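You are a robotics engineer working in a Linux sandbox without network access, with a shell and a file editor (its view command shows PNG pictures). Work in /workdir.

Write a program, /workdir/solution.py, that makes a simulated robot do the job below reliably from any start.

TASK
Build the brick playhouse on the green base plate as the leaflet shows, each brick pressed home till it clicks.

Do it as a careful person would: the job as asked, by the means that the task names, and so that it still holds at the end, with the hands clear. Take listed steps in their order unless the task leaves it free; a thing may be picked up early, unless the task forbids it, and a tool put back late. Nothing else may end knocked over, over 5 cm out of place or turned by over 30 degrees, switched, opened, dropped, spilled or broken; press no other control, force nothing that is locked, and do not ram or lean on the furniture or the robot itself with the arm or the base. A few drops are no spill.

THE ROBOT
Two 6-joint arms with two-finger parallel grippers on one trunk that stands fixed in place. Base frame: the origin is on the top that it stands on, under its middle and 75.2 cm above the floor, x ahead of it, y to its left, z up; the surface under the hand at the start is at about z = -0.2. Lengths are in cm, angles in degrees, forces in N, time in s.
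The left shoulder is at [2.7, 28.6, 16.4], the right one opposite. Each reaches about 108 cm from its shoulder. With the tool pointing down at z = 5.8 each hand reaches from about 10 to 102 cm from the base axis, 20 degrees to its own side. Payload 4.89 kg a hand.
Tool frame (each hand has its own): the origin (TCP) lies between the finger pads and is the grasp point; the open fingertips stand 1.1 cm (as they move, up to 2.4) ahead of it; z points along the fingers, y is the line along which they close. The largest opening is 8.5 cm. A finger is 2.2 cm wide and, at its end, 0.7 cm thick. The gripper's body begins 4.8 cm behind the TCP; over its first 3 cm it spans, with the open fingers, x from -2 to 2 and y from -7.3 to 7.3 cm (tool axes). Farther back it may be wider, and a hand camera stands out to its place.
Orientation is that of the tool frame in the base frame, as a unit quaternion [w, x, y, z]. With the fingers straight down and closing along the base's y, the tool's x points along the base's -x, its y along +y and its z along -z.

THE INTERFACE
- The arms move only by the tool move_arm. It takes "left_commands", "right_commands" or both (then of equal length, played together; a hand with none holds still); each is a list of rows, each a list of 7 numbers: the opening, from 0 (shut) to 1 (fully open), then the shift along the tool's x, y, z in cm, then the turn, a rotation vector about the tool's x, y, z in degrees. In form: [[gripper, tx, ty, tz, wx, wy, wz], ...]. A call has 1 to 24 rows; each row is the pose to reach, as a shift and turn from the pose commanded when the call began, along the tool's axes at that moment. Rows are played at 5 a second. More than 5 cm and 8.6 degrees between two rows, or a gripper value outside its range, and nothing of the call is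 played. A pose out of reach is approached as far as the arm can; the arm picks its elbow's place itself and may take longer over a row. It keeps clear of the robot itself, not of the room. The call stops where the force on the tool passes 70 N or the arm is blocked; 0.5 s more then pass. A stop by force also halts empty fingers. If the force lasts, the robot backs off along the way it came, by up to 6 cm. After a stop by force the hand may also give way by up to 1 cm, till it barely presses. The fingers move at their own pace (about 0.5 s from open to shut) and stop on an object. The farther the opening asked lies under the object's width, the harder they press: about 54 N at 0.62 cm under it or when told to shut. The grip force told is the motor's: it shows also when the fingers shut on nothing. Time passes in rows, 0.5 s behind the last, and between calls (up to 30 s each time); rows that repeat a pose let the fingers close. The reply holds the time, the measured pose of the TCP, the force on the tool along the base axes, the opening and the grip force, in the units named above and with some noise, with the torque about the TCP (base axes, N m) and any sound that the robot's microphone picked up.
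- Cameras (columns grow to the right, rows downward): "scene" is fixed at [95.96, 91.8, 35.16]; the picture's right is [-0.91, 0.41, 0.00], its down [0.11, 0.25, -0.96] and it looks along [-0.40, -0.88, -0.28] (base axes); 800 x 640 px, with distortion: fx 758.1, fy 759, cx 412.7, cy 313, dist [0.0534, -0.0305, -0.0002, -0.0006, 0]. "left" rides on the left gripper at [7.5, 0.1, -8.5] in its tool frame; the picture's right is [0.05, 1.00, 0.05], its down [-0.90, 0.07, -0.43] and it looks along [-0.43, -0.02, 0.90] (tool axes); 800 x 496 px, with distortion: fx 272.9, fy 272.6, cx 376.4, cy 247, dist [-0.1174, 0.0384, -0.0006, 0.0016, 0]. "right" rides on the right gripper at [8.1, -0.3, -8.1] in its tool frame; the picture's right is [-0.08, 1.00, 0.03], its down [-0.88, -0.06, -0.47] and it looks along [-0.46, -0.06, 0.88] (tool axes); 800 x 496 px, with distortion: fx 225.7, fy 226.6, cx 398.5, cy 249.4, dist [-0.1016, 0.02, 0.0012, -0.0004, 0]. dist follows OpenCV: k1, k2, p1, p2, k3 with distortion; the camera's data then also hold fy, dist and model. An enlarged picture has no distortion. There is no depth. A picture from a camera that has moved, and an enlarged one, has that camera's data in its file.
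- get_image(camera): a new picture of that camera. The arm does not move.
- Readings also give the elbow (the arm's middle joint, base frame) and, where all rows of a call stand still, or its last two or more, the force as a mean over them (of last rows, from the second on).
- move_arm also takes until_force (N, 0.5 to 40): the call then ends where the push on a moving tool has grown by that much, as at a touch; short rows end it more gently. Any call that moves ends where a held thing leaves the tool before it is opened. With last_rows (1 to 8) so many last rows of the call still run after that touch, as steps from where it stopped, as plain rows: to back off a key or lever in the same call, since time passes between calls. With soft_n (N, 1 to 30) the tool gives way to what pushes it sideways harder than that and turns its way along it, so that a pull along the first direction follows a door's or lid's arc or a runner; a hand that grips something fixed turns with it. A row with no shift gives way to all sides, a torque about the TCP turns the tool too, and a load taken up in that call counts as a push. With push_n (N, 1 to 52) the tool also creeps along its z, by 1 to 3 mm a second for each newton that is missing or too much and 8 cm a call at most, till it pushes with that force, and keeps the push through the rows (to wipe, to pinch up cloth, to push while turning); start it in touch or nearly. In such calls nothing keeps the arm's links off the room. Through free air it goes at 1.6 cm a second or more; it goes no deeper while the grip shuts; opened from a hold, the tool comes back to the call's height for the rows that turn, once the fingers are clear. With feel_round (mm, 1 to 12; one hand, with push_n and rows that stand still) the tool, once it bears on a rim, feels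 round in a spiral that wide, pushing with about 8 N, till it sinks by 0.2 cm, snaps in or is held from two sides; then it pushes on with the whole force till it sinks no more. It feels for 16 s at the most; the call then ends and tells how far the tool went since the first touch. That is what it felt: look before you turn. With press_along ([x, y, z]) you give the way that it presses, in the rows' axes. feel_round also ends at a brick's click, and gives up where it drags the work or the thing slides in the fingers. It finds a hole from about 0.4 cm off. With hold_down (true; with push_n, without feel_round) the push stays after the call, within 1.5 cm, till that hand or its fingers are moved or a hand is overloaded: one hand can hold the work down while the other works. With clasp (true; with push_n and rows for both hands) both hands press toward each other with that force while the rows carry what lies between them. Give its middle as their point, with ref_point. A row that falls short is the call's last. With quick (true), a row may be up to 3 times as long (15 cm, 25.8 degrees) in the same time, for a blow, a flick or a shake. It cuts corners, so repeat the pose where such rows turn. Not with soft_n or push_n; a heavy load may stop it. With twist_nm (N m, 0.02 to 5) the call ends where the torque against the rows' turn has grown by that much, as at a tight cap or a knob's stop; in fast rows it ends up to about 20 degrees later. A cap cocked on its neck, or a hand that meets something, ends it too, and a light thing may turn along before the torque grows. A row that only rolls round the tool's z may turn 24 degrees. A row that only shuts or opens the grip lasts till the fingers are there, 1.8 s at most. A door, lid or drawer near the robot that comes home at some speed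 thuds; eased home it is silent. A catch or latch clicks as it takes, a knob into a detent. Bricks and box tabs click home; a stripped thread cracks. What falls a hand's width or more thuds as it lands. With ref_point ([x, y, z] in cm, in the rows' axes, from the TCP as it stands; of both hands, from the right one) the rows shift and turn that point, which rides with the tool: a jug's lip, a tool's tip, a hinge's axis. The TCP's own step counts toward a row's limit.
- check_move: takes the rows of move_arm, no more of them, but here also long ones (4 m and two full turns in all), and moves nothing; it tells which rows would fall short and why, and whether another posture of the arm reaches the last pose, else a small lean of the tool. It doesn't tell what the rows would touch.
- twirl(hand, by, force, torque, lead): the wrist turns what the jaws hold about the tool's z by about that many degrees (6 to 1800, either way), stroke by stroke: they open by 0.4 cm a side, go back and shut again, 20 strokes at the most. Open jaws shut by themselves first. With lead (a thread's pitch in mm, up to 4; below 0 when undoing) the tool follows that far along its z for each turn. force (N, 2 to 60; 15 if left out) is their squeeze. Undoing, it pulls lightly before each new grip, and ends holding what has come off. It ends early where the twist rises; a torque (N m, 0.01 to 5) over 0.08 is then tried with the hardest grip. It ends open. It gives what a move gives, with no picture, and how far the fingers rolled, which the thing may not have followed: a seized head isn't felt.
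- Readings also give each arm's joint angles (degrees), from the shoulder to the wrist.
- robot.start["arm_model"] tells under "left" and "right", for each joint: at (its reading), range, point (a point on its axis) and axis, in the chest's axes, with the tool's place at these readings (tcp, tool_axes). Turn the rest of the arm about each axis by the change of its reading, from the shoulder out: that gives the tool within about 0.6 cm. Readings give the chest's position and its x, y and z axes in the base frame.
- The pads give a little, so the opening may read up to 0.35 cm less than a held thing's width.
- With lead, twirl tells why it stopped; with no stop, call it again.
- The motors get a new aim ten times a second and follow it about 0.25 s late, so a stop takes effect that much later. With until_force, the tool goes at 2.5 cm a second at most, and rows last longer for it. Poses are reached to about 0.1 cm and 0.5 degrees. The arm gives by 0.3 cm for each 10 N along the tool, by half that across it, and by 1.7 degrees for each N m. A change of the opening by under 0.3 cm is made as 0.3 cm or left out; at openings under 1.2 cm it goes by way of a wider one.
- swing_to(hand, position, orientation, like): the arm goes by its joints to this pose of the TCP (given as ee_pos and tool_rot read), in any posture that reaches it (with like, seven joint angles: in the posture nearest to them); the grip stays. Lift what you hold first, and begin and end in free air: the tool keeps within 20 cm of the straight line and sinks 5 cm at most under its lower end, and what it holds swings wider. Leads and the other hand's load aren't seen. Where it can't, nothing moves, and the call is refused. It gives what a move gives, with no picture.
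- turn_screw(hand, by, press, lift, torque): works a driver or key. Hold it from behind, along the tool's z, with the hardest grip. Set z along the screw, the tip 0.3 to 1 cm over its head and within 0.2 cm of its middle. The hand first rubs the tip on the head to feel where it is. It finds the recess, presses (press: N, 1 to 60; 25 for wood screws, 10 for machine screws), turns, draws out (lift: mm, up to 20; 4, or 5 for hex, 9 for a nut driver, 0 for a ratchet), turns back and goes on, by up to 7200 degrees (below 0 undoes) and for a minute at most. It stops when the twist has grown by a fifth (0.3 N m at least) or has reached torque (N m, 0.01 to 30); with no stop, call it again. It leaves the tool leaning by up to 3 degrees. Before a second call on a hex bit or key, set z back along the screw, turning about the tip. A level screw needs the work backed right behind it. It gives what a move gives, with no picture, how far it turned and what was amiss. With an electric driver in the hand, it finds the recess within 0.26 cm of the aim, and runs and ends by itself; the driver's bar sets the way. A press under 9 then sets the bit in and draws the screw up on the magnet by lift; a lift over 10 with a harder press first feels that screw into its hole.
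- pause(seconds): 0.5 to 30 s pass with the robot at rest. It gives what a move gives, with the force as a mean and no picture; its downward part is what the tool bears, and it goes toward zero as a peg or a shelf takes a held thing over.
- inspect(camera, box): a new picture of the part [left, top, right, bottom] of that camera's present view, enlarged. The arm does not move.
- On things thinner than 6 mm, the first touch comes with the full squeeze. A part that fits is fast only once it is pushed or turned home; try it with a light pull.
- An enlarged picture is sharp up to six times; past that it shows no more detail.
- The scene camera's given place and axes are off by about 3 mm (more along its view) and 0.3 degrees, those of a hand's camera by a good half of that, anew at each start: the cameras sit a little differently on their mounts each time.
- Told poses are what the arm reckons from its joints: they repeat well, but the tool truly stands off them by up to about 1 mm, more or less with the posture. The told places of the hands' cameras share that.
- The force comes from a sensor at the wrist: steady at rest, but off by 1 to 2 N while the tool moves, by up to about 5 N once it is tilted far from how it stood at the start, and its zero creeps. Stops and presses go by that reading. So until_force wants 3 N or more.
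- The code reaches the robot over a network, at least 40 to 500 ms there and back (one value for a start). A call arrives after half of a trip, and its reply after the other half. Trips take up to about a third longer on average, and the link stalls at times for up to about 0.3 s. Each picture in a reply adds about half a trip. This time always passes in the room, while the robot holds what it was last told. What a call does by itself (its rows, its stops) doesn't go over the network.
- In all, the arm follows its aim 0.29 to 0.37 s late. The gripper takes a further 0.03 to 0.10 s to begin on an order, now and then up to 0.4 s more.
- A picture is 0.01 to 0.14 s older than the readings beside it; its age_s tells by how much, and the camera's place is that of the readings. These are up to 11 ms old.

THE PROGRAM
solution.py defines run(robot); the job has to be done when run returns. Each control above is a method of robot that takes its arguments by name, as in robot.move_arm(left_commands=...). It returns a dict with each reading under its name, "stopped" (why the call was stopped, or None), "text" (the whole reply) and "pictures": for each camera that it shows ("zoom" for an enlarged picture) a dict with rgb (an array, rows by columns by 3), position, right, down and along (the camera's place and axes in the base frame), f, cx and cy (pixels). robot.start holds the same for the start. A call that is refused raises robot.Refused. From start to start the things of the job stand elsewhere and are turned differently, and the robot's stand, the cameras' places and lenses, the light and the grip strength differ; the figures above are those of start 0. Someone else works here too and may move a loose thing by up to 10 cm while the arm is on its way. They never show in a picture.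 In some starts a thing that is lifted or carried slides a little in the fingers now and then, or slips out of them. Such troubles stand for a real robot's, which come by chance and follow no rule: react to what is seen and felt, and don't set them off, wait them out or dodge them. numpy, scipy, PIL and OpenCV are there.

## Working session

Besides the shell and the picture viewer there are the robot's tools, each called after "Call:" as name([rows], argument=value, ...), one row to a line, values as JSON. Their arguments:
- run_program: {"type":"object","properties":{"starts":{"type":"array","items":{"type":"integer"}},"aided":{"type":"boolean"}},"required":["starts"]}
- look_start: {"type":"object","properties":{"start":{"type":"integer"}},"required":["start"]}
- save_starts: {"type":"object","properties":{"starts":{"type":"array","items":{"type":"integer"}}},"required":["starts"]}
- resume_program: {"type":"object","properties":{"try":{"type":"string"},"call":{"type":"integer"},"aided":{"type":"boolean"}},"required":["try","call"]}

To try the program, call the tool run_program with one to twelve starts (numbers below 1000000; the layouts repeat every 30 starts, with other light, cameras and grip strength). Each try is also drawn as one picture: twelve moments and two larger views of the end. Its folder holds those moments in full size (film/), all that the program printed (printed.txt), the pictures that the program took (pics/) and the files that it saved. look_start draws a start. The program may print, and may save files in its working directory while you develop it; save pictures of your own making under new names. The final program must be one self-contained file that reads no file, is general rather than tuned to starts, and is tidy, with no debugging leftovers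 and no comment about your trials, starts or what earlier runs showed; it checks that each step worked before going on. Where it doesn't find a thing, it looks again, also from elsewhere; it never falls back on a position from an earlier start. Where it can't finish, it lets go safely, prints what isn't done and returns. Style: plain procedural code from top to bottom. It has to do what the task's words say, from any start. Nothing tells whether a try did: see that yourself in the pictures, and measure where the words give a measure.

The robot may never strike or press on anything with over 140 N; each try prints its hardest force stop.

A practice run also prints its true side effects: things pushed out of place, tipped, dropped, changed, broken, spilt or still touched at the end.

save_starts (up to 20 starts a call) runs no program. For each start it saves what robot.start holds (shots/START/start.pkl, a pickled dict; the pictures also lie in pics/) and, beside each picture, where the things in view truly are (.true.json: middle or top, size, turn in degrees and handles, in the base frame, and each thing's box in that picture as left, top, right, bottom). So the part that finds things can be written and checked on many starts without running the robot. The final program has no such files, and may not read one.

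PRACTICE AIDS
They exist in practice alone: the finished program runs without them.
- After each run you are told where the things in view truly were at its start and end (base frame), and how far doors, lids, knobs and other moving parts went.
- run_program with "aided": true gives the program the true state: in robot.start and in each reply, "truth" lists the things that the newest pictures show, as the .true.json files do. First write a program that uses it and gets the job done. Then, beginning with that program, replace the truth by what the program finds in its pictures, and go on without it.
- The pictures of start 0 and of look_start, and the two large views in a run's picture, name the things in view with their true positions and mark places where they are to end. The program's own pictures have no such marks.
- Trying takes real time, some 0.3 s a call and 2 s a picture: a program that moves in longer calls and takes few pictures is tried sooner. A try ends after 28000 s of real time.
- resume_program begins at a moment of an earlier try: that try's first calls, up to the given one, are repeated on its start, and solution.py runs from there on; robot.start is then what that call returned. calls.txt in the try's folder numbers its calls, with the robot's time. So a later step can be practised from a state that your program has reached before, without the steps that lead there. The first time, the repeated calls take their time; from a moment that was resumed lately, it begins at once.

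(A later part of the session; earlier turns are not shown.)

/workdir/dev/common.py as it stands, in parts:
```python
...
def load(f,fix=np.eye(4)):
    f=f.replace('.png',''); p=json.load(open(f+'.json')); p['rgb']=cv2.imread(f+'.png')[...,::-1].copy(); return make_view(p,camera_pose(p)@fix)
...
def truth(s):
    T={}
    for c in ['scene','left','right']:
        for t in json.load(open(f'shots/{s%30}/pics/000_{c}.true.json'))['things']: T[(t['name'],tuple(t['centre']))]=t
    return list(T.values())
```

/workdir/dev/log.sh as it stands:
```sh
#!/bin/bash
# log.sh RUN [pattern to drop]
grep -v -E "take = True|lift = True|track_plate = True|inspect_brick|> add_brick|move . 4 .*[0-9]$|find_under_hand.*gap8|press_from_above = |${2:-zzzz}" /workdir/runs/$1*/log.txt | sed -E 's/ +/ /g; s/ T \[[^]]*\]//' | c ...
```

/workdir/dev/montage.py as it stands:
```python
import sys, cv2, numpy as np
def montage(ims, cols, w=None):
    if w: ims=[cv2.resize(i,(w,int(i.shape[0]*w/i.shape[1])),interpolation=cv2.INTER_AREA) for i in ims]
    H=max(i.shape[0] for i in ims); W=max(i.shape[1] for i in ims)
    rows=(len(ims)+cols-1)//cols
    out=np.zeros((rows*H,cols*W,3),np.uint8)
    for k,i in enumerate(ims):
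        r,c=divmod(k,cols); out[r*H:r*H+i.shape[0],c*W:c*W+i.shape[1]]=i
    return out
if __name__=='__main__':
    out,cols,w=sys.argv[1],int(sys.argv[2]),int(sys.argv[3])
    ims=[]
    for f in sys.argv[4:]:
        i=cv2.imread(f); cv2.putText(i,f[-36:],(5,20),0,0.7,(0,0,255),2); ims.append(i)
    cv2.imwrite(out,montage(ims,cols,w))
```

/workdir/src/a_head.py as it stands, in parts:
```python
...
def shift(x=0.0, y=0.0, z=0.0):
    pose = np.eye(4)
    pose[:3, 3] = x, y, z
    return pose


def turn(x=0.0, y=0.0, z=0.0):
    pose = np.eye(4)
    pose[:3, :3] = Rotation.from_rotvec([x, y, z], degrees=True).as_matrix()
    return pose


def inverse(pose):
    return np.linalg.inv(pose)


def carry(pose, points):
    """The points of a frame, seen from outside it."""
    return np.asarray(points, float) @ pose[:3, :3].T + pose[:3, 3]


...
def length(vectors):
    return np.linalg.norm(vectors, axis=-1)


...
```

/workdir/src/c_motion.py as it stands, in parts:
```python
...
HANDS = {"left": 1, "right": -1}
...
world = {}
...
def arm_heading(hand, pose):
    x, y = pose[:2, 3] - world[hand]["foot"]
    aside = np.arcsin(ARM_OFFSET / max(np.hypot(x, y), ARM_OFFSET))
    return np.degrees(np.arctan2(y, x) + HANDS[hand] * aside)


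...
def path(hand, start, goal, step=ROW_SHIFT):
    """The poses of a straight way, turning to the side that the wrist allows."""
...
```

Call:
run_program(starts=[5,7,8,34,9,10])

```text
start 5: the program ran to its end; ended at 851 s after 517 calls; force stops 0; side effects: none; picture: runs/016_start5/film.png
truly, at the start (base frame, cm): green base plate middle [54.7, -1.7, 0.2], turned -8.0 degrees; brown two-by-four brick middle [42.5, -21.6, 1.6], turned -168.0 degrees; brown two-by-four brick middle [36.5, -27.5, 1.6], turned -63.0 degrees; brown two-by-four brick middle [65.8, 30.6, 1.6], turned 45.0 degrees; white one-by-two window frame middle [64.4, -37.6, 2.6], turned 144.0 degrees; yellow two-by-four brick middle [59.5, 27.1, 1.6], turned -103.0 degrees; yellow two-by-four brick middle [45.8, -37.8, 1.6], turned 1.0 degrees; yellow two-by-two brick middle [33.6, -20.1, 1.6], turned -24.0 degrees; yellow two-by-two brick middle [57.3, 42.4, 0.8], turned -120.0 degrees; yellow two-by-four brick middle [46.6, 29.6, 1.6], turned 52.0 degrees; yellow two-by-four brick middle [53.0, 18.7, 1.6], turned -136.0 degrees; yellow two-by-six brick middle [42.5, 40.2, 1.6], turned -64.0 degrees; red three-by-three sloped brick middle [50.2, -22.1, 1.6], turned -13.0 degrees; red three-by-three sloped brick middle [55.5, -43.3, 1.6], turned 145.0 degrees; red three-by-three sloped brick middle [35.7, -42.3, 1.6], turned 161.0 degrees; red three-by-three sloped brick middle [60.3, -24.9, 1.6], turned -81.0 degrees
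truly, at the end (base frame, cm): green base plate middle [54.6, -1.6, 0.2], turned -8.0 degrees; brown two-by-four brick middle [56.4, -0.3, 1.5], turned -98.0 degrees; brown two-by-four brick middle [62.8, -1.2, 1.5], turned 82.0 degrees; brown two-by-four brick middle [58.9, -5.5, 1.5], turned -8.0 degrees; white one-by-two window frame middle [58.8, -6.3, 4.4], turned -8.0 degrees; yellow two-by-four brick middle [56.0, -3.4, 3.4], turned 82.0 degrees; yellow two-by-four brick middle [56.0, -3.4, 5.3], turned -98.0 degrees; yellow two-by-two brick middle [56.7, 1.3, 3.4], turned 172.0 degrees; yellow two-by-two brick middle [63.0, 0.4, 3.4], turned -8.0 degrees; yellow two-by-four brick middle [62.3, -4.3, 3.4], turned 82.0 degrees; yellow two-by-four brick middle [62.3, -4.3, 5.3], turned -98.0 degrees; yellow two-by-six brick middle [59.8, 0.9, 5.3], turned -8.0 degrees; red three-by-three sloped brick middle [57.4, 0.4, 7.2], turned 172.0 degrees; red three-by-three sloped brick middle [56.7, -4.3, 7.3], turned 172.0 degrees; red three-by-three sloped brick middle [62.1, -0.3, 7.2], turned -8.0 degrees; red three-by-three sloped brick middle [61.4, -5.0, 7.2], turned -8.0 degrees
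built 19 real 1085

start 7: the program ran to its end; ended at 862 s after 460 calls; force stops 0; side effects: none; picture: runs/016_start7/film.png
truly, at the start (base frame, cm): green base plate middle [54.9, 4.2, 0.1], turned 112.0 degrees; brown two-by-four brick middle [59.3, 51.9, 1.6], turned 54.0 degrees; brown two-by-four brick middle [39.3, -17.2, 1.6], turned -101.0 degrees; brown two-by-four brick middle [48.9, -15.0, 1.6], turned -16.0 degrees; white one-by-two window frame middle [64.4, -36.5, 2.5], turned 136.0 degrees; yellow two-by-four brick middle [50.0, 52.2, 1.6], turned -167.0 degrees; yellow two-by-four brick middle [43.9, -30.2, 1.6], turned -176.0 degrees; yellow two-by-two brick middle [43.7, -25.4, 1.6], turned -76.0 degrees; yellow two-by-two brick middle [52.3, 31.2, 1.6], turned 172.0 degrees; yellow two-by-four brick middle [47.5, 39.1, 1.6], turned 85.0 degrees; yellow two-by-four brick middle [63.5, 29.4, 1.6], turned 29.0 degrees; yellow two-by-six brick middle [41.2, 53.2, 1.6], turned 115.0 degrees; red three-by-three sloped brick middle [60.4, -14.8, 1.6], turned 17.0 degrees; red three-by-three sloped brick middle [62.2, -29.3, 1.6], turned 147.0 degrees; red three-by-three sloped brick middle [34.8, -31.2, 1.6], turned 46.0 degrees; red three-by-three sloped brick middle [54.0, -25.1, 1.6], turned 118.0 degrees
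truly, at the end (base frame, cm): green base plate middle [54.7, 4.1, 0.1], turned 112.0 degrees; brown two-by-four brick middle [53.5, -1.5, 1.4], turned -68.0 degrees; brown two-by-four brick middle [59.2, -2.7, 1.4], turned -158.0 degrees; brown two-by-four brick middle [56.7, 3.2, 1.4], turned 22.0 degrees; white one-by-two window frame middle [52.8, -1.8, 4.3], turned 112.0 degrees; yellow two-by-four brick middle [53.8, 2.0, 3.3], turned 22.0 degrees; yellow two-by-four brick middle [53.8, 2.0, 5.2], turned -158.0 degrees; yellow two-by-two brick middle [58.2, 3.9, 3.3], turned 22.0 degrees; yellow two-by-two brick middle [60.6, -2.1, 3.3], turned 112.0 degrees; yellow two-by-four brick middle [56.2, -3.9, 5.2], turned 22.0 degrees; yellow two-by-four brick middle [56.2, -3.9, 3.3], turned 22.0 degrees; yellow two-by-six brick middle [59.4, 0.9, 5.2], turned -68.0 degrees; red three-by-three sloped brick middle [55.2, -3.5, 7.2], turned -68.0 degrees; red three-by-three sloped brick middle [59.6, -1.6, 7.2], turned -68.0 degrees; red three-by-three sloped brick middle [34.8, -31.2, 1.6], turned 46.0 degrees; red three-by-three sloped brick middle [53.3, 1.0, 7.2], turned 112.0 degrees
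Not done: the roof slope of step 8.
Not done: the grey 2x2 of step 8.
Not done: the blue 2x2 of step 9.
Not done: the blue 2x2 of step 9.
Not done: the light blue 2x6 of step 10.
built 14 real 1036

start 8: the program ran to its end; ended at 866 s after 503 calls; force stops 0; side effects: none; picture: runs/016_start8/film.png
truly, at the start (base frame, cm): green base plate middle [49.8, 4.1, -0.4], turned -89.0 degrees; brown two-by-four brick middle [66.2, -36.3, 0.7], turned 97.0 degrees; brown two-by-four brick middle [48.9, -10.8, 1.1], turned 39.0 degrees; brown two-by-four brick middle [46.9, -18.3, 1.1], turned 166.0 degrees; white one-by-two window frame middle [61.3, -33.1, 2.0], turned -29.0 degrees; yellow two-by-four brick middle [45.5, 53.5, 0.7], turned 7.0 degrees; yellow two-by-four brick middle [60.7, 52.9, 1.1], turned 86.0 degrees; yellow two-by-two brick middle [42.2, 30.5, 1.1], turned -96.0 degrees; yellow two-by-two brick middle [46.7, 41.0, 1.1], turned 159.0 degrees; yellow two-by-four brick middle [59.9, 45.6, 1.1], turned 176.0 degrees; yellow two-by-four brick middle [59.6, 30.5, 1.1], turned -102.0 degrees; yellow two-by-six brick middle [49.7, 31.6, 1.1], turned -93.0 degrees; red three-by-three sloped brick middle [66.7, -14.1, 1.1], turned -170.0 degrees; red three-by-three sloped brick middle [60.0, -27.3, 1.1], turned -78.0 degrees; red three-by-three sloped brick middle [52.6, -27.4, 1.1], turned -56.0 degrees; red three-by-three sloped brick middle [60.3, -18.4, 1.1], turned -36.0 degrees
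truly, at the end (base frame, cm): green base plate middle [49.8, 4.1, -0.4], turned -90.0 degrees; brown two-by-four brick middle [51.4, 2.5, 0.9], turned -180.0 degrees; brown two-by-four brick middle [51.5, -3.9, 0.9], turned 0.0 degrees; brown two-by-four brick middle [46.6, -0.7, 0.9], turned 90.0 degrees; white one-by-two window frame middle [45.8, -0.7, 3.8], turned 90.0 degrees; yellow two-by-four brick middle [48.2, 2.5, 4.7], turned 0.0 degrees; yellow two-by-four brick middle [48.3, -3.9, 2.8], turned 0.0 degrees; yellow two-by-two brick middle [53.1, -3.9, 2.8], turned 0.0 degrees; yellow two-by-two brick middle [53.0, 2.5, 2.8], turned 90.0 degrees; yellow two-by-four brick middle [48.2, 2.5, 2.8], turned -180.0 degrees; yellow two-by-four brick middle [48.3, -3.9, 4.7], turned -180.0 degrees; yellow two-by-six brick middle [53.0, -0.7, 4.7], turned -90.0 degrees; red three-by-three sloped brick middle [47.4, 1.7, 6.7], turned 90.0 degrees; red three-by-three sloped brick middle [47.5, -3.1, 6.7], turned -90.0 degrees; red three-by-three sloped brick middle [52.3, -3.1, 6.7], turned -90.0 degrees; red three-by-three sloped brick middle [52.2, 1.7, 6.7], turned 90.0 degrees
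built 19 real 1137

start 34: the program ran to its end; ended at 925 s after 563 calls; force stops 0; side effects: none; picture: runs/016_start34/film.png
truly, at the start (base frame, cm): green base plate middle [59.9, -15.6, 0.3], turned 12.0 degrees; brown two-by-four brick middle [64.2, 12.3, 1.7], turned 20.0 degrees; brown two-by-four brick middle [45.2, -29.0, 1.7], turned -84.0 degrees; brown two-by-four brick middle [56.5, 26.2, 1.7], turned -172.0 degrees; white one-by-two window frame middle [65.0, -48.3, 2.7], turned 136.0 degrees; yellow two-by-four brick middle [43.1, 10.5, 1.7], turned -39.0 degrees; yellow two-by-four brick middle [40.6, 30.3, 1.7], turned 103.0 degrees; yellow two-by-two brick middle [39.0, -29.6, 1.7], turned -152.0 degrees; yellow two-by-two brick middle [70.2, 17.3, 1.7], turned -165.0 degrees; yellow two-by-four brick middle [48.3, -39.9, 1.7], turned -46.0 degrees; yellow two-by-four brick middle [51.5, -48.8, 1.7], turned 88.0 degrees; yellow two-by-six brick middle [52.5, 16.1, 1.7], turned -85.0 degrees; red three-by-three sloped brick middle [64.5, -30.9, 1.7], turned -172.0 degrees; red three-by-three sloped brick middle [57.9, -52.3, 1.7], turned -8.0 degrees; red three-by-three sloped brick middle [38.9, -51.6, 1.7], turned -142.0 degrees; red three-by-three sloped brick middle [57.3, -30.6, 1.7], turned 36.0 degrees
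truly, at the end (base frame, cm): green base plate middle [59.5, -16.0, 0.3], turned 12.0 degrees; brown two-by-four brick middle [60.8, -14.1, 1.6], turned -78.0 degrees; brown two-by-four brick middle [67.0, -12.7, 1.6], turned 102.0 degrees; brown two-by-four brick middle [64.9, -18.1, 1.6], turned -168.0 degrees; white one-by-two window frame middle [65.1, -18.8, 4.5], turned 12.0 degrees; yellow two-by-four brick middle [67.7, -15.8, 3.5], turned -78.0 degrees; yellow two-by-four brick middle [61.4, -17.2, 5.4], turned 102.0 degrees; yellow two-by-two brick middle [66.7, -11.1, 3.5], turned 12.0 degrees; yellow two-by-two brick middle [60.4, -12.5, 3.5], turned 12.0 degrees; yellow two-by-four brick middle [67.7, -15.8, 5.4], turned -78.0 degrees; yellow two-by-four brick middle [61.4, -17.2, 3.5], turned 102.0 degrees; yellow two-by-six brick middle [63.5, -11.8, 5.4], turned 12.0 degrees; red three-by-three sloped brick middle [62.4, -17.8, 7.3], turned -168.0 degrees; red three-by-three sloped brick middle [61.4, -13.1, 7.4], turned -168.0 degrees; red three-by-three sloped brick middle [66.1, -12.1, 7.4], turned 12.0 degrees; red three-by-three sloped brick middle [67.1, -16.8, 7.4], turned 12.0 degrees
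built 19 real 1176

start 9: the program ran to its end; ended at 907 s after 539 calls; force stops 0; side effects: none; picture: runs/016_start9/film.png
truly, at the start (base frame, cm): green base plate middle [51.6, -11.3, 0.2], turned 174.0 degrees; brown two-by-four brick middle [52.0, -45.4, 1.6], turned 158.0 degrees; brown two-by-four brick middle [57.4, -29.0, 1.6], turned 61.0 degrees; brown two-by-four brick middle [33.3, -51.2, 1.6], turned -103.0 degrees; white one-by-two window frame middle [65.1, 16.0, 2.6], turned -21.0 degrees; yellow two-by-four brick middle [50.3, 30.5, 1.6], turned 83.0 degrees; yellow two-by-four brick middle [60.7, 21.2, 1.6], turned -104.0 degrees; yellow two-by-two brick middle [38.0, -37.5, 1.6], turned 91.0 degrees; yellow two-by-two brick middle [69.0, 9.5, 1.6], turned 172.0 degrees; yellow two-by-four brick middle [39.4, 23.4, 1.6], turned -46.0 degrees; yellow two-by-four brick middle [48.7, -32.5, 1.6], turned 30.0 degrees; yellow two-by-six brick middle [35.6, -31.2, 1.6], turned -122.0 degrees; red three-by-three sloped brick middle [65.4, 28.4, 1.6], turned -105.0 degrees; red three-by-three sloped brick middle [68.8, -28.3, 0.8], turned -62.0 degrees; red three-by-three sloped brick middle [42.1, 14.3, 1.6], turned 87.0 degrees; red three-by-three sloped brick middle [57.2, 29.0, 1.6], turned 19.0 degrees
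truly, at the end (base frame, cm): green base plate middle [46.9, -13.5, 0.2], turned 173.0 degrees; brown two-by-four brick middle [51.3, -17.2, 1.5], turned 173.0 degrees; brown two-by-four brick middle [48.6, -12.1, 1.5], turned 83.0 degrees; brown two-by-four brick middle [55.0, -12.8, 1.5], turned 83.0 degrees; white one-by-two window frame middle [51.2, -18.0, 4.4], turned 173.0 degrees; yellow two-by-four brick middle [54.6, -16.0, 3.4], turned 83.0 degrees; yellow two-by-four brick middle [54.6, -16.0, 5.3], turned -97.0 degrees; yellow two-by-two brick middle [48.8, -10.5, 3.4], turned -7.0 degrees; yellow two-by-two brick middle [55.2, -11.2, 3.4], turned -7.0 degrees; yellow two-by-four brick middle [48.3, -15.2, 3.4], turned -97.0 degrees; yellow two-by-four brick middle [48.3, -15.2, 5.3], turned -97.0 degrees; yellow two-by-six brick middle [52.0, -10.9, 5.3], turned -7.0 degrees; red three-by-three sloped brick middle [49.0, -16.1, 7.2], turned 173.0 degrees; red three-by-three sloped brick middle [54.3, -11.9, 7.2], turned -7.0 degrees; red three-by-three sloped brick middle [49.5, -11.4, 7.2], turned 173.0 degrees; red three-by-three sloped brick middle [53.7, -16.7, 7.2], turned -7.0 degrees
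built 19 real 1192

start 10: the program ran to its end; ended at 299 s after 179 calls; force stops 0; side effects: none; picture: runs/016_start10/film.png
truly, at the start (base frame, cm): green base plate middle [46.3, 1.5, 0.3], turned 35.0 degrees; brown two-by-four brick middle [74.1, -42.6, 1.4], turned 56.0 degrees; brown two-by-four brick middle [41.7, 31.0, 1.8], turned -87.0 degrees; brown two-by-four brick middle [40.4, 17.1, 1.6], turned -101.0 degrees; white one-by-two window frame middle [53.9, -21.4, 2.7], turned -151.0 degrees; yellow two-by-four brick middle [50.9, 41.6, 1.8], turned 46.0 degrees; yellow two-by-four brick middle [54.3, 36.1, 1.8], turned -88.0 degrees; yellow two-by-two brick middle [39.5, -22.2, 1.8], turned 40.0 degrees; yellow two-by-two brick middle [59.3, 36.7, 1.8], turned -143.0 degrees; yellow two-by-four brick middle [47.4, -34.8, 1.8], turned 59.0 degrees; yellow two-by-four brick middle [44.2, -26.4, 1.8], turned -147.0 degrees; yellow two-by-six brick middle [47.6, 25.8, 1.8], turned -90.0 degrees; red three-by-three sloped brick middle [60.6, -18.4, 1.8], turned 7.0 degrees; red three-by-three sloped brick middle [66.5, -40.2, 1.8], turned -133.0 degrees; red three-by-three sloped brick middle [49.2, -43.1, 1.8], turned -75.0 degrees; red three-by-three sloped brick middle [58.7, -29.5, 1.8], turned -37.0 degrees
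truly, at the end (base frame, cm): green base plate middle [48.3, -3.7, 0.3], turned 35.0 degrees; brown two-by-four brick middle [74.1, -42.6, 1.4], turned 56.0 degrees; brown two-by-four brick middle [54.1, -3.6, 1.6], turned 35.0 degrees; brown two-by-four brick middle [53.9, 2.1, 1.6], turned 125.0 degrees; white one-by-two window frame middle [53.9, -21.4, 2.7], turned -151.0 degrees; yellow two-by-four brick middle [50.9, 41.6, 1.8], turned 46.0 degrees; yellow two-by-four brick middle [54.3, 36.1, 1.8], turned -88.0 degrees; yellow two-by-two brick middle [39.5, -22.2, 1.8], turned 40.0 degrees; yellow two-by-two brick middle [59.3, 36.7, 1.8], turned -143.0 degrees; yellow two-by-four brick middle [47.4, -34.8, 1.8], turned 59.0 degrees; yellow two-by-four brick middle [44.2, -26.4, 1.8], turned -147.0 degrees; yellow two-by-six brick middle [47.6, 25.8, 1.8], turned -90.0 degrees; red three-by-three sloped brick middle [60.6, -18.4, 1.8], turned 7.0 degrees; red three-by-three sloped brick middle [66.5, -40.2, 1.8], turned -133.0 degrees; red three-by-three sloped brick middle [49.2, -43.1, 1.8], turned -75.0 degrees; red three-by-three sloped brick middle [58.7, -29.5, 1.8], turned -37.0 degrees
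Not done: the brown 2x4 of step 2.
Not done: the window of step 3.
Not done: the yellow 2x4 of step 4.
Not done: the yellow 2x4 of step 4.
Not done: the yellow 2x2 of step 4.
Not done: the yellow 2x2 of step 4.
Not done: the yellow 2x4 of step 5.
Not done: the yellow 2x4 of step 5.
Not done: the yellow 2x6 of step 6.
Not done: the roof slope of step 7.
Not done: the roof slope of step 7.
Not done: the roof slope of step 8.
Not done: the roof slope of step 8.
Not done: the grey 2x2 of step 8.
Not done: the blue 2x2 of step 9.
Not done: the blue 2x2 of step 9.
Not done: the light blue 2x6 of step 10.
built 2 real 365
```

```bash
cd /workdir; python3 dev/sum.py 016; cat > dev/ends.py <<'EOF'
import sys,glob,os,cv2,re; sys.path.insert(0,'dev')
from montage import montage
ims=[]
for d in sorted(glob.glob(f'runs/{sys.argv[1]}_*'),key=lambda s:int(s.split('start')[1])):
    p=sorted(glob.glob(d+'/pics/*zoom.png'),key=lambda s:int(os.path.basename(s).split('_')[0]))[-1]
    i=cv2.resize(cv2.imread(p),(450,320),interpolation=cv2.INTER_AREA); cv2.putText(i,d[5:],(5,20),0,0.6,(0,0,255),2); ims.append(i)
cv2.imwrite('dev/m1.png',montage(ims,3))
EOF
python3 dev/ends.py 016
```

```text
016_start5 ok 19 clicks 20 Fmax 29.1 b4@119:POP b14@348:top b15@377:top b16@407:noclick b17@435:noclick
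016_start7 ok 14 clicks 14 Fmax 39.2 b14@367:top,TAKEFAIL b15@406:surveyx2,FAILED
016_start8 ok 19 clicks 19 Fmax 29.9 b4@116:noclick b14@347:top b15@374:top b16@402:noclick
016_start9 ok 19 clicks 19 Fmax 31.6 b11@277:TAKEFAILx5,BLOCKEDx5 b14@383:top b15@411:top b19@508:low4
016_start10 ok 2 clicks 2 Fmax 27.9 b3@105:surveyx2,FAILED
016_start34 ok 19 clicks 19 Fmax 31.5 b12@308:LAYx2,findx2,NOPLATE b14@393:top b15@422:top b16@452:noclick b17@479:noclick,low4
```

View /workdir/dev/m1.png

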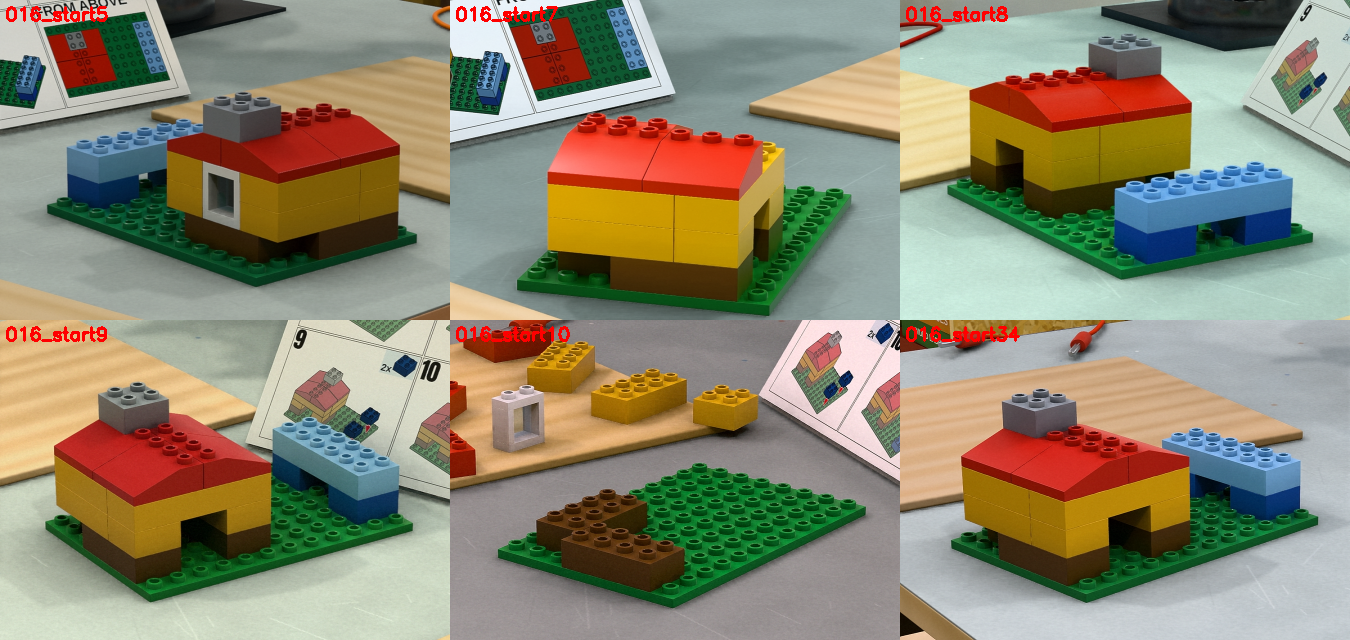

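```bash
cd /workdir && b(){ echo "## $1 $2"; bash dev/log.sh $1 "${4:-zzz}" | sed -n "/=== brick $2 /,/=== brick $(($2+1)) /p" | head -$3 | cut -c1-150; }; b 016_start10 3 22 "yellow|blue|roof|grey|window"; b 016_start7 14 8; b 016_start7 15 10 "blue|grey"; b 016_start9 11 14; b 016_start34 12 22 "seat_error"; b 016_start5 4 30 "seat_error|find_under|choose"; b 016_start5 16 30 "find_under|choose"
```

```text
## 016_start10 3
[105] === brick 3 t 189.2 real 226
[105] choose_pick = None 
[142] survey = None 
[142] missing {'brown 2x4'}
[142] choose_pick = None 
[176] survey = None 
[176] missing {'brown 2x4'}
[176] choose_pick = None 
[176] add_brick = False 
## 016_start7 14
[367] === brick 14 t 712.7 real 866
[367] choose_pick = pick(right roof slope [ 62.21 -29.31 0.38]y-123.2t[-0.9 -0.1] q0.95 v24 tips[0.8 1.6 2.09]y0.0t[0. 0.] w0.9 gap1.9 c3.5) 
[369] choose_pick = pick(right roof slope [ 62.21 -29.31 0.38]y-123.2t[-0.9 -0.1] q0.95 v24 tips[0.8 1.6 2.09]y0.0t[0. 0.] w0.9 gap1.9 c3.5) 
[374] move r [ 63.14 -30.88 5.17]y-122.8t[ 0.1 -0.1] F [-2.3, -0.6, 6.2] gap 0.0
[376] take = False 
[376] choose_pick = pick(right roof slope [ 62.21 -29.31 0.38]y-123.2t[-0.9 -0.1] q0.95 v24 tips[0.8 1.6 2.09]y0.0t[0. 0.] w0.9 gap1.9 c3.5) 
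[378] choose_pick = pick(right roof slope [ 62.27 -29.36 0.44]y-122.9t[ 0.1 -0.1] q0.91 v24 tips[0.8 1.6 2.09]y0.0t[0. 0.] w0.9 gap1.9 c3.5) 
[384] seat_error = (27.859, [-4.43 -4.43 -4.42 -4.42]) 
## 016_start7 15
[406] === brick 15 t 783.9 real 957
[406] choose_pick = None 
[431] survey = None 
[431] missing set()
[431] roof slope [ 35.1 -31.18 0.53]y135.3t[-9.1 11.3] q0.97 v24
[431] choose_pick = None 
[456] survey = None 
[456] missing set()
[456] roof slope [ 35.14 -31.23 0.39]y135.4t[-9.8 12. ] q0.96 v24
[456] choose_pick = None 
## 016_start9 11
[277] === brick 11 t 475.8 real 660
[277] choose_pick = pick(right yellow 2x6 [ 36.19 -30.97 0.41]y-123.2t[-0. -0.2] q0.97 v115 tips[-0. 0. 0.92]y180.0t[0. 0.] w3.2 gap4.2 c-0.5) 
[279] choose_pick = pick(right yellow 2x6 [ 36.17 -30.99 0.36]y56.7t[0.4 0.3] q0.98 v115 tips[-0. 0. 0.92]y180.0t[0. 0.] w3.2 gap4.2 c-0.5) 
[283] move r 4 [ 36.51 -31.64 5.69]y-123.1t[-0.2 -0.3] F [-0.1, 0.5, -0.2] gap 4.2 the right forearm leant on something, up to 77 N hardest press of b
[284] move r [ 36.17 -31.03 8.74]y-123.1t[-0.1 -0.4] F [-0.2, 0.2, -0.6] gap 4.2 hardest press of base, trunk or arm so far: 76 N stops so far: 1
[284] take = False 
[284] choose_pick = pick(right yellow 2x6 [ 36.17 -30.99 0.36]y56.7t[0.4 0.3] q0.98 v115 tips[-0. 0. 0.92]y180.0t[0. 0.] w3.2 gap4.2 c-0.5) 
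[285] move r [ 34.51 -33.46 20.18]y-123.1t[0. 0.3] F [-0.3, 0.6, 0.0] gap 8.48 hardest press of base, trunk or arm so far: 76 N stops so far: 1
[286] choose_pick = pick(right yellow 2x6 [ 36.19 -31. 0.38]y56.7t[0.1 0.4] q0.95 v118 tips[-0. 0. 0.92]y180.0t[0. 0.] w3.2 gap4.2 c-0.5) 
[287] move r [ 36.24 -31.02 7.7 ]y-123.5t[-0.1 -0.5] F [-0.4, 0.5, 0.3] gap 8.48 hardest press of base, trunk or arm so far: 76 N stops so far: 1
[289] move r [ 36.21 -30.99 5.71]y-123.5t[-0.1 -0.5] F [-0.5, 0.7, -0.1] gap 4.2 hardest press of base, trunk or arm so far: 76 N stops so far: 1
[290] move r 4 [ 36.53 -31.63 5.71]y-123.0t[-0. -0.3] F [-0.4, 0.9, -0.6] gap 4.2 the right forearm leant on something, up to 78 N hardest press of ba
[291] move r [ 36.19 -30.95 8.68]y-123.0t[-0. -0.3] F [0.0, 0.6, -0.8] gap 4.2 hardest press of base, trunk or arm so far: 76 N stops so far: 2
[291] take = False 
## 016_start34 12
[308] === brick 12 t 511.4 real 650
[308] choose_pick = pick(right roof slope [ 57.29 -30.65 0.41]y125.7t[ 0.1 -0. ] q0.95 v10 tips[ 0. -0.6 0.92]y-90.0t[0. 0.] w4.8 gap5.8 c-0.3) 
[311] choose_pick = pick(right roof slope [ 57.28 -30.63 0.49]y125.6t[-0.1 0.1] q0.96 v10 tips[ 0. -0.6 0.92]y-90.0t[0. 0.] w4.8 gap5.8 c-0.3) 
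[319] find_under_hand = q0.99 gap4.76[-0.63 0.02 -3.11]y89.9t[ 0.1 -0.1]
[320] move r 5 [ 67.75 -16.35 9.65]y12.3t[ 0.1 -0.4] F [-0.2, -0.2, 1.0] gap 4.76 stopped in row 13 
[321] find_under_hand = q0.99 gap4.76[-0.63 0.03 -3.13]y89.9t[0.1 0.1]
[321] > lay_down (right, [ 57.27 -30.63 0.48]y125.6t[-0.2 -0. ])
[324] move r 4 [ 57.82 -30.35 3.64]y35.7t[-0.1 -0.4] F [0.0, -0.5, 1.2] gap 4.76 stopped in row 3 (
[326] > find_again (right, roof slope, [ 57.82 -30.35 3.64])
[328] find_again = None 
[328] lay_down = None 
[328] choose_pick = pick(right roof slope [ 64.49 -30.93 0.44]y-81.6t[-0.1 0.4] q1.00 v11 tips[ 0. -0.6 0.92]y90.0t[0. 0.] w4.8 gap5.8 c0.8) 
[330] choose_pick = pick(right roof slope [ 64.49 -30.93 0.44]y-81.6t[-0.1 0.4] q1.00 v11 tips[ 0. -0.6 0.92]y90.0t[0. 0.] w4.8 gap5.8 c0.8) 
[338] find_under_hand = q0.98 gap4.76[ 0.63 0.03 -3.11]y-90.2t[ 0.4 -0. ]
[338] > lay_down (right, [ 64.5 -30.91 0.51]y-81.6t[0.2 0.1])
[340] move r 4 [ 63.93 -31.01 3.62]y8.5t[ 0.3 -0. ] F [0.3, -0.1, 1.6] gap 4.76 stopped in row 21 
[342] > find_again (right, roof slope, [ 63.93 -31.01 3.62])
[344] find_again = None 
[344] lay_down = None 
[344] choose_pick = pick(right roof slope [ 57.28 -30.62 0.42]y125.6t[-0.1 -0.1] q0.98 v11 tips[ 0. -0.6 0.92]y-90.0t[0. 0.] w4.8 gap5.8 c-0.3) 
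[346] choose_pick = pick(right roof slope [ 57.27 -30.66 0.51]y125.7t[-0.1 -0.2] q0.95 v11 tips[ 0. -0.6 0.92]y-90.0t[0. 0.] w4.8 gap5.8 c-0.3) 
[354] find_under_hand = q0.98 gap4.76[-0.67 0.02 -3.17]y90.0t[ 0. -0.1]
## 016_start5 4
[119] === brick 4 t 199.2 real 257
[131] move r 5 [58.85 -6.37 7.09]y-97.9t[0.5 0. ] F [-0.6, 0.2, 3.3] gap 3.17
[133] move r [58.85 -6.37 6.84]y-97.9t[ 0.6 -0. ] F [-0.5, -0.3, 5.0] gap 3.17
[134] move r [58.86 -6.38 6.81]y-97.9t[0.6 0.1] F [0.7, 1.3, 9.6] gap 3.17 heard: click, pop
[135] move r [58.86 -6.38 6.81]y-97.9t[0.6 0.1] F [-0.7, 0.6, 16.4] gap 3.17 heard: click
[136] press = True 
[140] add_brick = True 
[140] === brick 5 t 232.0 real 296
## 016_start5 16
[407] === brick 16 t 669.3 real 862
[415] seat_error = (43.882, [-6.36 -6.36 -6.39 -6.39]) 
[417] seat_error = (0.082, [1.92 1.91 1.92 1.91]) 
[418] move r 5 [58.74 -5.46 11.59]y-8.3t[ 0.1 -0.2] F [-0.7, -0.8, 4.1] gap 3.17
[419] seat_error = (0.059, [0.36 0.36 0.35 0.35]) 
[419] seat_error = (0.081, [0.39 0.39 0.38 0.37]) 
[420] move r 5 [58.78 -5.48 11.6 ]y-8.3t[ 0.1 -0.1] F [0.2, 0.7, 0.2] gap 3.17 stopped in row 11 
[421] seat_error = (0.042, [0.37 0.38 0.36 0.37]) 
[421] seat_error = (0.049, [0.38 0.39 0.37 0.38]) 
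[422] move r [58.78 -5.48 11.59]y-8.3t[ 0.1 -0.3] F [-2.2, -0.4, 6.2] gap 3.17
[423] move r [58.77 -5.48 11.59]y-8.3t[ 0.1 -0.4] F [-2.1, 1.4, 11.5] gap 3.17
[424] move r [58.76 -5.48 11.58]y-8.3t[ 0.1 -0.8] F [-2.3, 2.2, 18.0] gap 3.17
[425] press = False 
[425] seat_error = (0.103, [0.49 0.49 0.45 0.45]) 
[426] move r 5 [58.9 -5.49 11.49]y-8.3t[0.1 0. ] F [-0.9, -0.1, 4.0] gap 3.17
[427] seat_error = (0.088, [0.27 0.28 0.26 0.26]) 
[427] seat_error = (0.012, [0.38 0.39 0.37 0.38]) 
[428] move r [58.91 -5.49 11.42]y-8.3t[ 0.2 -0.1] F [-0.6, 0.8, 8.4] gap 3.17
[429] move r [58.91 -5.5 11.2 ]y-8.3t[ 0.2 -0.2] F [-1.6, 0.7, 10.0] gap 3.17 heard: click
[430] move r [58.9 -5.49 11.19]y-8.3t[ 0.1 -0.4] F [-4.2, -0.4, 18.1] gap 3.17
[431] press = True 
[435] seat_error = (0.062, [-0.05 -0.06 -0.06 -0.07]) 
[435] add_brick = True 
[435] === brick 17 t 713.3 real 920
```

```bash
cd /workdir && grep -n -E "^\[(283|31[0-9]|32[0-2])\]" runs/016_start9/log.txt | grep -v seat_error | sed -E 's/ +/ /g' | cut -c1-420 | head -3;  bash dev/log.sh 016_start9 "seat_error|hardest" | sed -n "/=== brick 11 /,/=== brick 12 /p" | grep -E "choose|take" | tail -4 | cut -c1-150; ls runs/016_start9/film; grep -E "^(283|290|297|304|311) " runs/016_start9/calls.txt; python3 - <<'EOF'
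import pickle,numpy as np
np.set_printoptions(suppress=True,precision=2,linewidth=200)
s=pickle.load(open('/workdir/shots/9/start.pkl','rb'))
m=s['arm_model']['right']
for k,v in m.items(): print(k,np.array(v).tolist())
EOF
```

```text
303:[283] move r 4 [ 36.51 -31.64 5.69]y-123.1t[-0.2 -0.3] F [-0.1, 0.5, -0.2] T [-0.08, -0.01, -0.01] gap 4.2 the right forearm leant on something, up to 77 N hardest press of base, trunk or arm so far: 76 N stops so far: 1 stopped in row 10 (right hand): the arm was blocked (forearm on something outside); the commanded pose is now the measured one
334:[310] move r [ 36.23 -31.01 5.74]y-123.3t[ 0. -0.4] F [0.0, 0.6, -0.1] T [-0.08, 0.0, 0.03] gap 4.2 hardest press of base, trunk or arm so far: 102 N stops so far: 4
335:[311] move r 4 [ 36.45 -31.05 4.6 ]y-123.4t[ 0.2 -0.4] F [-0.3, 0.6, -0.1] T [-0.09, -0.05, 0.0] gap 4.2 the right forearm leant on something, up to 79 N hardest press of base, trunk or arm so far: 102 N stops so far: 5 stopped in row 11 (right hand): the arm was blocked (forearm on something outside); the commanded pose is now the measured one
[307] choose_pick = pick(right yellow 2x6 [ 36.19 -31.01 0.38]y-123.3t[-0.1 -0.2] q0.97 v122 tips[-0. 0. 0.92]y180.0t[0. 0.] w3.2 gap4.2 c-0.5) 
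[312] take = False 
[312] choose_pick = pick(right yellow 2x6 [ 36.19 -31.01 0.38]y-123.3t[-0.1 -0.2] q0.97 v122 tips[-0. 0. 0.92]y180.0t[0. 0.] w3.2 gap4.2 c-0.5) 
[314] choose_pick = pick(right yellow 2x6 [ 36.18 -30.98 0.39]y56.7t[0.2 0.3] q0.97 v122 tips[-0. 0. 0.92]y180.0t[0. 0.] w3.2 gap4.2 c-0.5) 
00_0s.png
01_43s.png
02_81s.png
03_122s.png
04_174s.png
05_248s.png
06_308s.png
07_430s.png
08_592s.png
09_730s.png
10_859s.png
11_907s.png
283 485.7 s move_arm
290 495.9 s move_arm
297 505.6 s move_arm
304 517.4 s move_arm
311 527.1 s move_arm
at [20.7, 12.1, 0.0, 84.22, 96.3, 89.96, 20.67]
range [[-170.0, 170.0], [-95.0, 112.0], [0.0, 0.0], [2.0, 164.0], [-66.0, 273.0], [-170.0, 170.0], [-175.0, 175.0]]
point [[6.0, -42.0, 0.0], [1.12, -29.09, 0.0], [1.12, -29.09, 0.0], [14.08, -38.2, 41.56], [50.53, -24.42, 37.25], [46.04, -12.54, 37.25], [55.39, -9.0, 27.24]]
axis [[0.0, 0.0, 1.0], [-0.3535, 0.9354, 0.0], [0.0, 0.0, 0.0], [-0.3535, 0.9354, 0.0], [0.3535, -0.9354, 0.0], [-0.9354, -0.3535, 0.0003], [-0.0006, 0.0006, -1.0]]
slides [False, False, False, False, False, False, False]
tcp [55.38, -9.0, 13.04]
tool_axes [[-1.0, -0.0006, 0.0006], [-0.0006, 1.0, 0.0006], [-0.0006, 0.0006, -1.0]]
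```

View /workdir/runs/016_start9/film/07_430s.png

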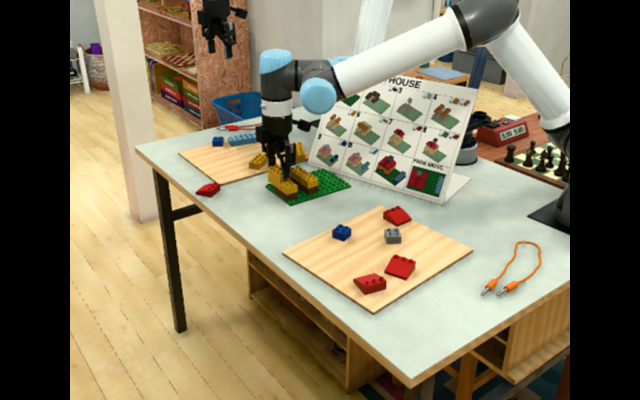

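```bash
cd /workdir && cat dev/leafall.py | head -60; ls shots | wc -l; python3 - <<'EOF'
import json
j=json.load(open('/workdir/shots/9/pics/000_scene.true.json')); print(j.keys()); print(j['things'][0])
EOF
```

```text
import sys,json,pickle; sys.path.insert(0,'dev')
from vis import *
from montage import montage
np.set_printoptions(suppress=True,precision=1,linewidth=200)
A=cv2.imread('dev/leafA.png'); H,W=A.shape[:2]; sift=cv2.SIFT_create(); refs=[]
for sx,sh in ((.2,0),(.14,0),(.14,.06),(.14,-.06),(.11,.03),(.11,-.03)):
    a=cv2.resize(A,None,fx=sx,fy=.2,interpolation=cv2.INTER_AREA); M=np.array([[1,sh*5,130],[0,1,0.]]); a=cv2.warpAffine(a,M,(a.shape[1]+260,a.shape[0]))
    k,d=sift.detectAndCompute(cv2.GaussianBlur(a,(0,0),1),None); p=np.array([q.pt for q in k]); p[:,0]-=130+sh*5*p[:,1]; refs.append((p/[sx,.2]/70,d))
ims=[]; L={}
def corners(t):
    return (np.array([[a,b,0] for a,b in((1,1),(1,-1),(-1,-1),(-1,1))])*t['size']/2@rz(t['yaw']).T+t['centre'])[:,:2].astype(np.float32)
for s in range(40):
    p=pickle.load(open(f'shots/{s}/start.pkl','rb'))['pictures']['scene']; v=mkcam(p)
    k,d=sift.detectAndCompute(cv2.resize(p['rgb'][...,::-1],None,fx=2.5,fy=2.5,interpolation=cv2.INTER_CUBIC),None); P=[];Q=[]
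    for rp,rd in refs:
        for m,n in cv2.BFMatcher().knnMatch(rd,d,2):
            if m.distance<.8*n.distance: P.append(rp[m.queryIdx]); Q.append((np.array(k[m.trainIdx].pt)+.5)/2.5-.5)
    P=np.array(P);Q=np.array(Q); Hm,ok=cv2.findHomography(P,Q,cv2.RANSAC,1.5); ok=ok.ravel()>0
    K=np.array([[p['f'],0,p['cx']],[0,p['fy'],p['cy']],[0,0,1]])
    _,rv,tv=cv2.solvePnP(np.c_[P[ok]*1.025,0*P[ok,0]],Q[ok],K,p['dist'])
    X=(np.array([[0,H,0],[W,H,0],[0,0,0]])/70*1.025@cv2.Rodrigues(rv)[0].T+tv.ravel())@v['M']+v['C']
    T={}
    for c in ['scene','left','right']:
        for t in json.load(open(f'shots/{s}/pics/000_{c}.true.json'))['things']: T[(t['name'],tuple(t['centre']))]=t
    T=list(T.values()); X=v['C']+(X-v['C'])*(T[0]['foot_top_z'][0]+.3-v['C'][2])/(X[:2,2].mean()-v['C'][2])
    u=X[1]-X[0]; u/=np.linalg.norm(u); n=np.array([u[1],-u[0],0]); mid=X[:2].mean(0); rel=np.array([[(t['centre']-mid)@n,(t['centre']-mid)@u] for t in T])
    gap=min(-cv2.pointPolygonTest(corners(a),tuple(map(float,q)),True) for a in T[1:] for b in T[1:] if a is not b for q in corners(b))
    gp=min(-cv2.pointPolygonTest(corners(a),tuple(map(float,q)),True) for t in T[1:] for a,b in ((t,T[0]),(T[0],t)) for q in corners(b))
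    b=rel[1:][abs(rel[1:,1])<30]
    if s<30: print(s,ok.sum(),'mid',mid[:2],'yaw %.0f'%np.degrees(np.arctan2(n[1],n[0])),'top z %.0f'%X[2,2],'plate',rel[0],'nearest brick',b[b[:,0].argmin()],'gap %.1f %.1f'%(gap,gp))
    ims.append(cv2.warpPerspective(p['rgb'][...,::-1],Hm@np.diag([1/6,1/6,1]),(246,180),flags=cv2.WARP_INVERSE_MAP|cv2.INTER_CUBIC))
cv2.imwrite('dev/m1.png',montage(ims,8))
40
dict_keys(['time_s', 'things'])
{'name': 'green base plate', 'centre': [51.6, -11.3, 0.2], 'size': [19.2, 12.8, 1.1], 'yaw': 174.0, 'tilt': 0, 'foot_top_z': [-0.3, 0.7], 'box': [296, 281, 437, 346]}
```

```bash
cd /workdir && sed -i 's/^    if s<30: print.*$/    L[s]=X/' dev/leafall.py && echo "pickle.dump(L,open('dev/leaflets.pkl','wb'))" >> dev/leafall.py && python3 dev/leafall.py && cat > dev/t9.py <<'EOF'
exec(open('dev/common.py').read())
L=pickle.load(open('dev/leaflets.pkl','rb'))
print(L[9], L[39], L[7],L[37])
for h,sg in HANDS.items(): world[h]={'foot':np.array([6,42.*sg])}
rows=[]
for s in range(30):
    X=L[s]; top=np.linspace(X[2],X[2]+X[1]-X[0],43)
    for t in truth(s):
        c=np.array(t['centre']); h='left' if c[1]>0 else 'right'; p=shift(c[0],c[1],c[2]+2.1)
        f=p@turn(z=arm_heading(h,p)); loc=carry(inverse(f),top)*[1,HANDS[h],1]
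        d=length(loc-np.c_[-10+0*loc[:,0],np.clip(loc[:,1],0,13),24.2+0*loc[:,0]]); k=d.argmin()
        rows.append((d[k],s,t['name'][:22],c[:2],loc[k]))
for r in sorted(rows,key=lambda r:r[0])[:22]: print('%.1f'%r[0],*r[1:])
EOF
python3 dev/t9.py; python3 -c "import mujoco" 2>&1 | tail -1
```

```text
[[ 27.89 -30.39  -0.09]
 [ 25.75  10.97   0.09]
 [ 13.12 -31.27  26.42]] [[ 28.61 -29.7   -0.08]
 [ 26.37  11.6    0.08]
 [ 13.72 -30.62  26.3 ]] [[ 30.13 -15.01  -0.19]
 [ 34.66  25.86  -0.01]
 [ 14.8  -13.42  25.72]] [[ 27.58 -14.19  -0.14]
 [ 32.02  27.52  -0.06]
 [ 12.22 -12.61  26.44]]
11.4 4 yellow two-by-two bric [ 38.9 -29.6] [-20.89  -2.81  22.16]
12.0 2 yellow two-by-four bri [ 37.8 -26.5] [-21.56  -2.63  22.61]
12.5 2 red three-by-three slo [ 35.6 -35.2] [-21.21  -5.2   22.61]
12.5 9 yellow two-by-six bric [ 35.6 -31.2] [-22.39   2.    22.72]
12.7 12 yellow two-by-four bri [34.6 20.3] [-22.22  -3.1   22.76]
12.9 27 yellow two-by-four bri [35.8 33. ] [-21.06  -6.5   22.48]
13.3 10 yellow two-by-two bric [ 39.5 -22.2] [-23.08  -1.8   22.85]
13.9 26 yellow two-by-four bri [37.5 25.1] [-23.32  -3.8   22.77]
14.2 0 red three-by-three slo [ 35.4 -31.1] [-21.76  -7.82  23.07]
14.4 2 yellow two-by-two bric [ 39.6 -19.1] [-24.22  -1.1   22.61]
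14.9 27 yellow two-by-two bric [ 38.2 -11.9] [-23.07  -6.88  22.21]
15.0 21 yellow two-by-two bric [ 35.4 -17. ] [-22.58  -7.83  22.18]
15.4 13 yellow two-by-two bric [ 38.4 -18.9] [-24.29  -5.29  22.37]
15.4 5 yellow two-by-two bric [ 33.6 -20.1] [-22.38  -8.83  22.02]
15.5 20 yellow two-by-four bri [42.2 25.8] [-25.15  -3.04  22.65]
15.7 9 yellow two-by-two bric [ 38.  -37.5] [-25.63   1.    22.72]
15.7 18 yellow two-by-four bri [ 36.4 -16.2] [-21.9  -10.07  22.3 ]
15.9 11 yellow two-by-two bric [ 39.5 -10.1] [-24.28  -6.62  22.12]
16.2 19 yellow two-by-four bri [ 35.1 -19.3] [-16.69 -14.54  22.04]
16.6 7 brown two-by-four bric [ 39.3 -17.2] [-22.14 -11.16  22.02]
16.7 18 red three-by-three slo [37.6 33.5] [-26.48  -2.37  22.63]
16.7 0 yellow two-by-four bri [ 39.7 -27.9] [-25.17  -6.99  23.07]
```

```bash
cd /workdir && python3 dev/montage.py dev/m1.png 2 800 shots/9/pics/000_scene.png runs/016_start9/film/00_0s.png; grep -E "^\[(28[2-3]|29[07]|304|31[1-9])\]" runs/016_start9/log.txt | grep -v seat_error | sed -E 's/ +/ /g; s/hardest press of base, trunk or arm so far//' | cut -c1-190; sed -n '/=== brick 11 /,/=== brick 12 /p' runs/016_start9/log.txt | grep -m1 track_plate
```

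```text
[283] move r 4 [ 36.51 -31.64 5.69]y-123.1t[-0.2 -0.3] F [-0.1, 0.5, -0.2] T [-0.08, -0.01, -0.01] gap 4.2 the right forearm leant on something, up to 77 N : 76 N stops so far: 1 stopped in 
[290] move r 4 [ 36.53 -31.63 5.71]y-123.0t[-0. -0.3] F [-0.4, 0.9, -0.6] T [-0.12, -0.07, -0.02] gap 4.2 the right forearm leant on something, up to 78 N : 76 N stops so far: 2 stopped in r
[297] move r 4 [ 36.4 -31.03 4.64]y-123.5t[-0.4 -0. ] F [-0.4, 0.4, 0.3] T [-0.05, -0.05, 0.0] gap 4.16 the right forearm leant on something, up to 77 N : 76 N stops so far: 3 stopped in row
[304] move r 4 [ 36.58 -31.7 5.59]y-123.0t[-0.1 0.1] F [-0.2, 0.9, -0.6] T [-0.12, -0.04, -0.01] gap 4.2 the right forearm leant on something, up to 105 N : 102 N stops so far: 4 stopped in 
[311] move r 4 [ 36.45 -31.05 4.6 ]y-123.4t[ 0.2 -0.4] F [-0.3, 0.6, -0.1] T [-0.09, -0.05, 0.0] gap 4.2 the right forearm leant on something, up to 79 N : 102 N stops so far: 5 stopped in r
[312] move r [ 36.23 -31.02 8.74]y-123.4t[ 0.4 -0.2] F [0.1, 0.4, -0.4] T [-0.06, 0.0, -0.01] gap 4.2 the right forearm leant on something, up to 20 N : 102 N stops so far: 5
[312] take = False 
[312] choose_pick = pick(right yellow 2x6 [ 36.19 -31.01 0.38]y-123.3t[-0.1 -0.2] q0.97 v122 tips[-0. 0. 0.92]y180.0t[0. 0.] w3.2 gap4.2 c-0.5) 
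[313] move r [ 34.48 -33.47 20.16]y-123.3t[0. 0.] F [-0.2, 0.9, -0.7] T [-0.14, -0.03, -0.01] gap 8.52 : 102 N stops so far: 5
[314] choose_pick = pick(right yellow 2x6 [ 36.18 -30.98 0.39]y56.7t[0.2 0.3] q0.97 v122 tips[-0. 0. 0.92]y180.0t[0. 0.] w3.2 gap4.2 c-0.5) 
[315] move r [ 36.27 -30.96 7.69]y-123.3t[-0.2 -0.3] F [-0.1, 0.7, 0.0] T [-0.1, -0.03, 0.01] gap 8.52 : 102 N stops so far: 5
[317] move r [ 36.23 -31.03 5.69]y-123.3t[-0.2 -0.4] F [-0.2, 0.5, 0.3] T [-0.07, -0.04, 0.01] gap 4.12 : 102 N stops so far: 5
[318] move r 4 [ 36.25 -30.99 3.7 ]y-123.3t[-0.2 -0.4] F [-0.2, 0.9, 0.4] T [-0.13, -0.04, 0.01] gap 4.12 the right forearm leant on something, up to 12 N : 102 N stops so far: 5
[319] move r [ 36.24 -30.99 3.7 ]y-123.3t[-0.2 -0.4] F [-0.4, 0.8, 1.6] T [-0.13, 0.0, -0.01] gap 3.16 : 102 N stops so far: 5
[322]   track_plate = True [ 46.6  -13.56  -0.38]y174.0t[-0.1  0.1]  
```

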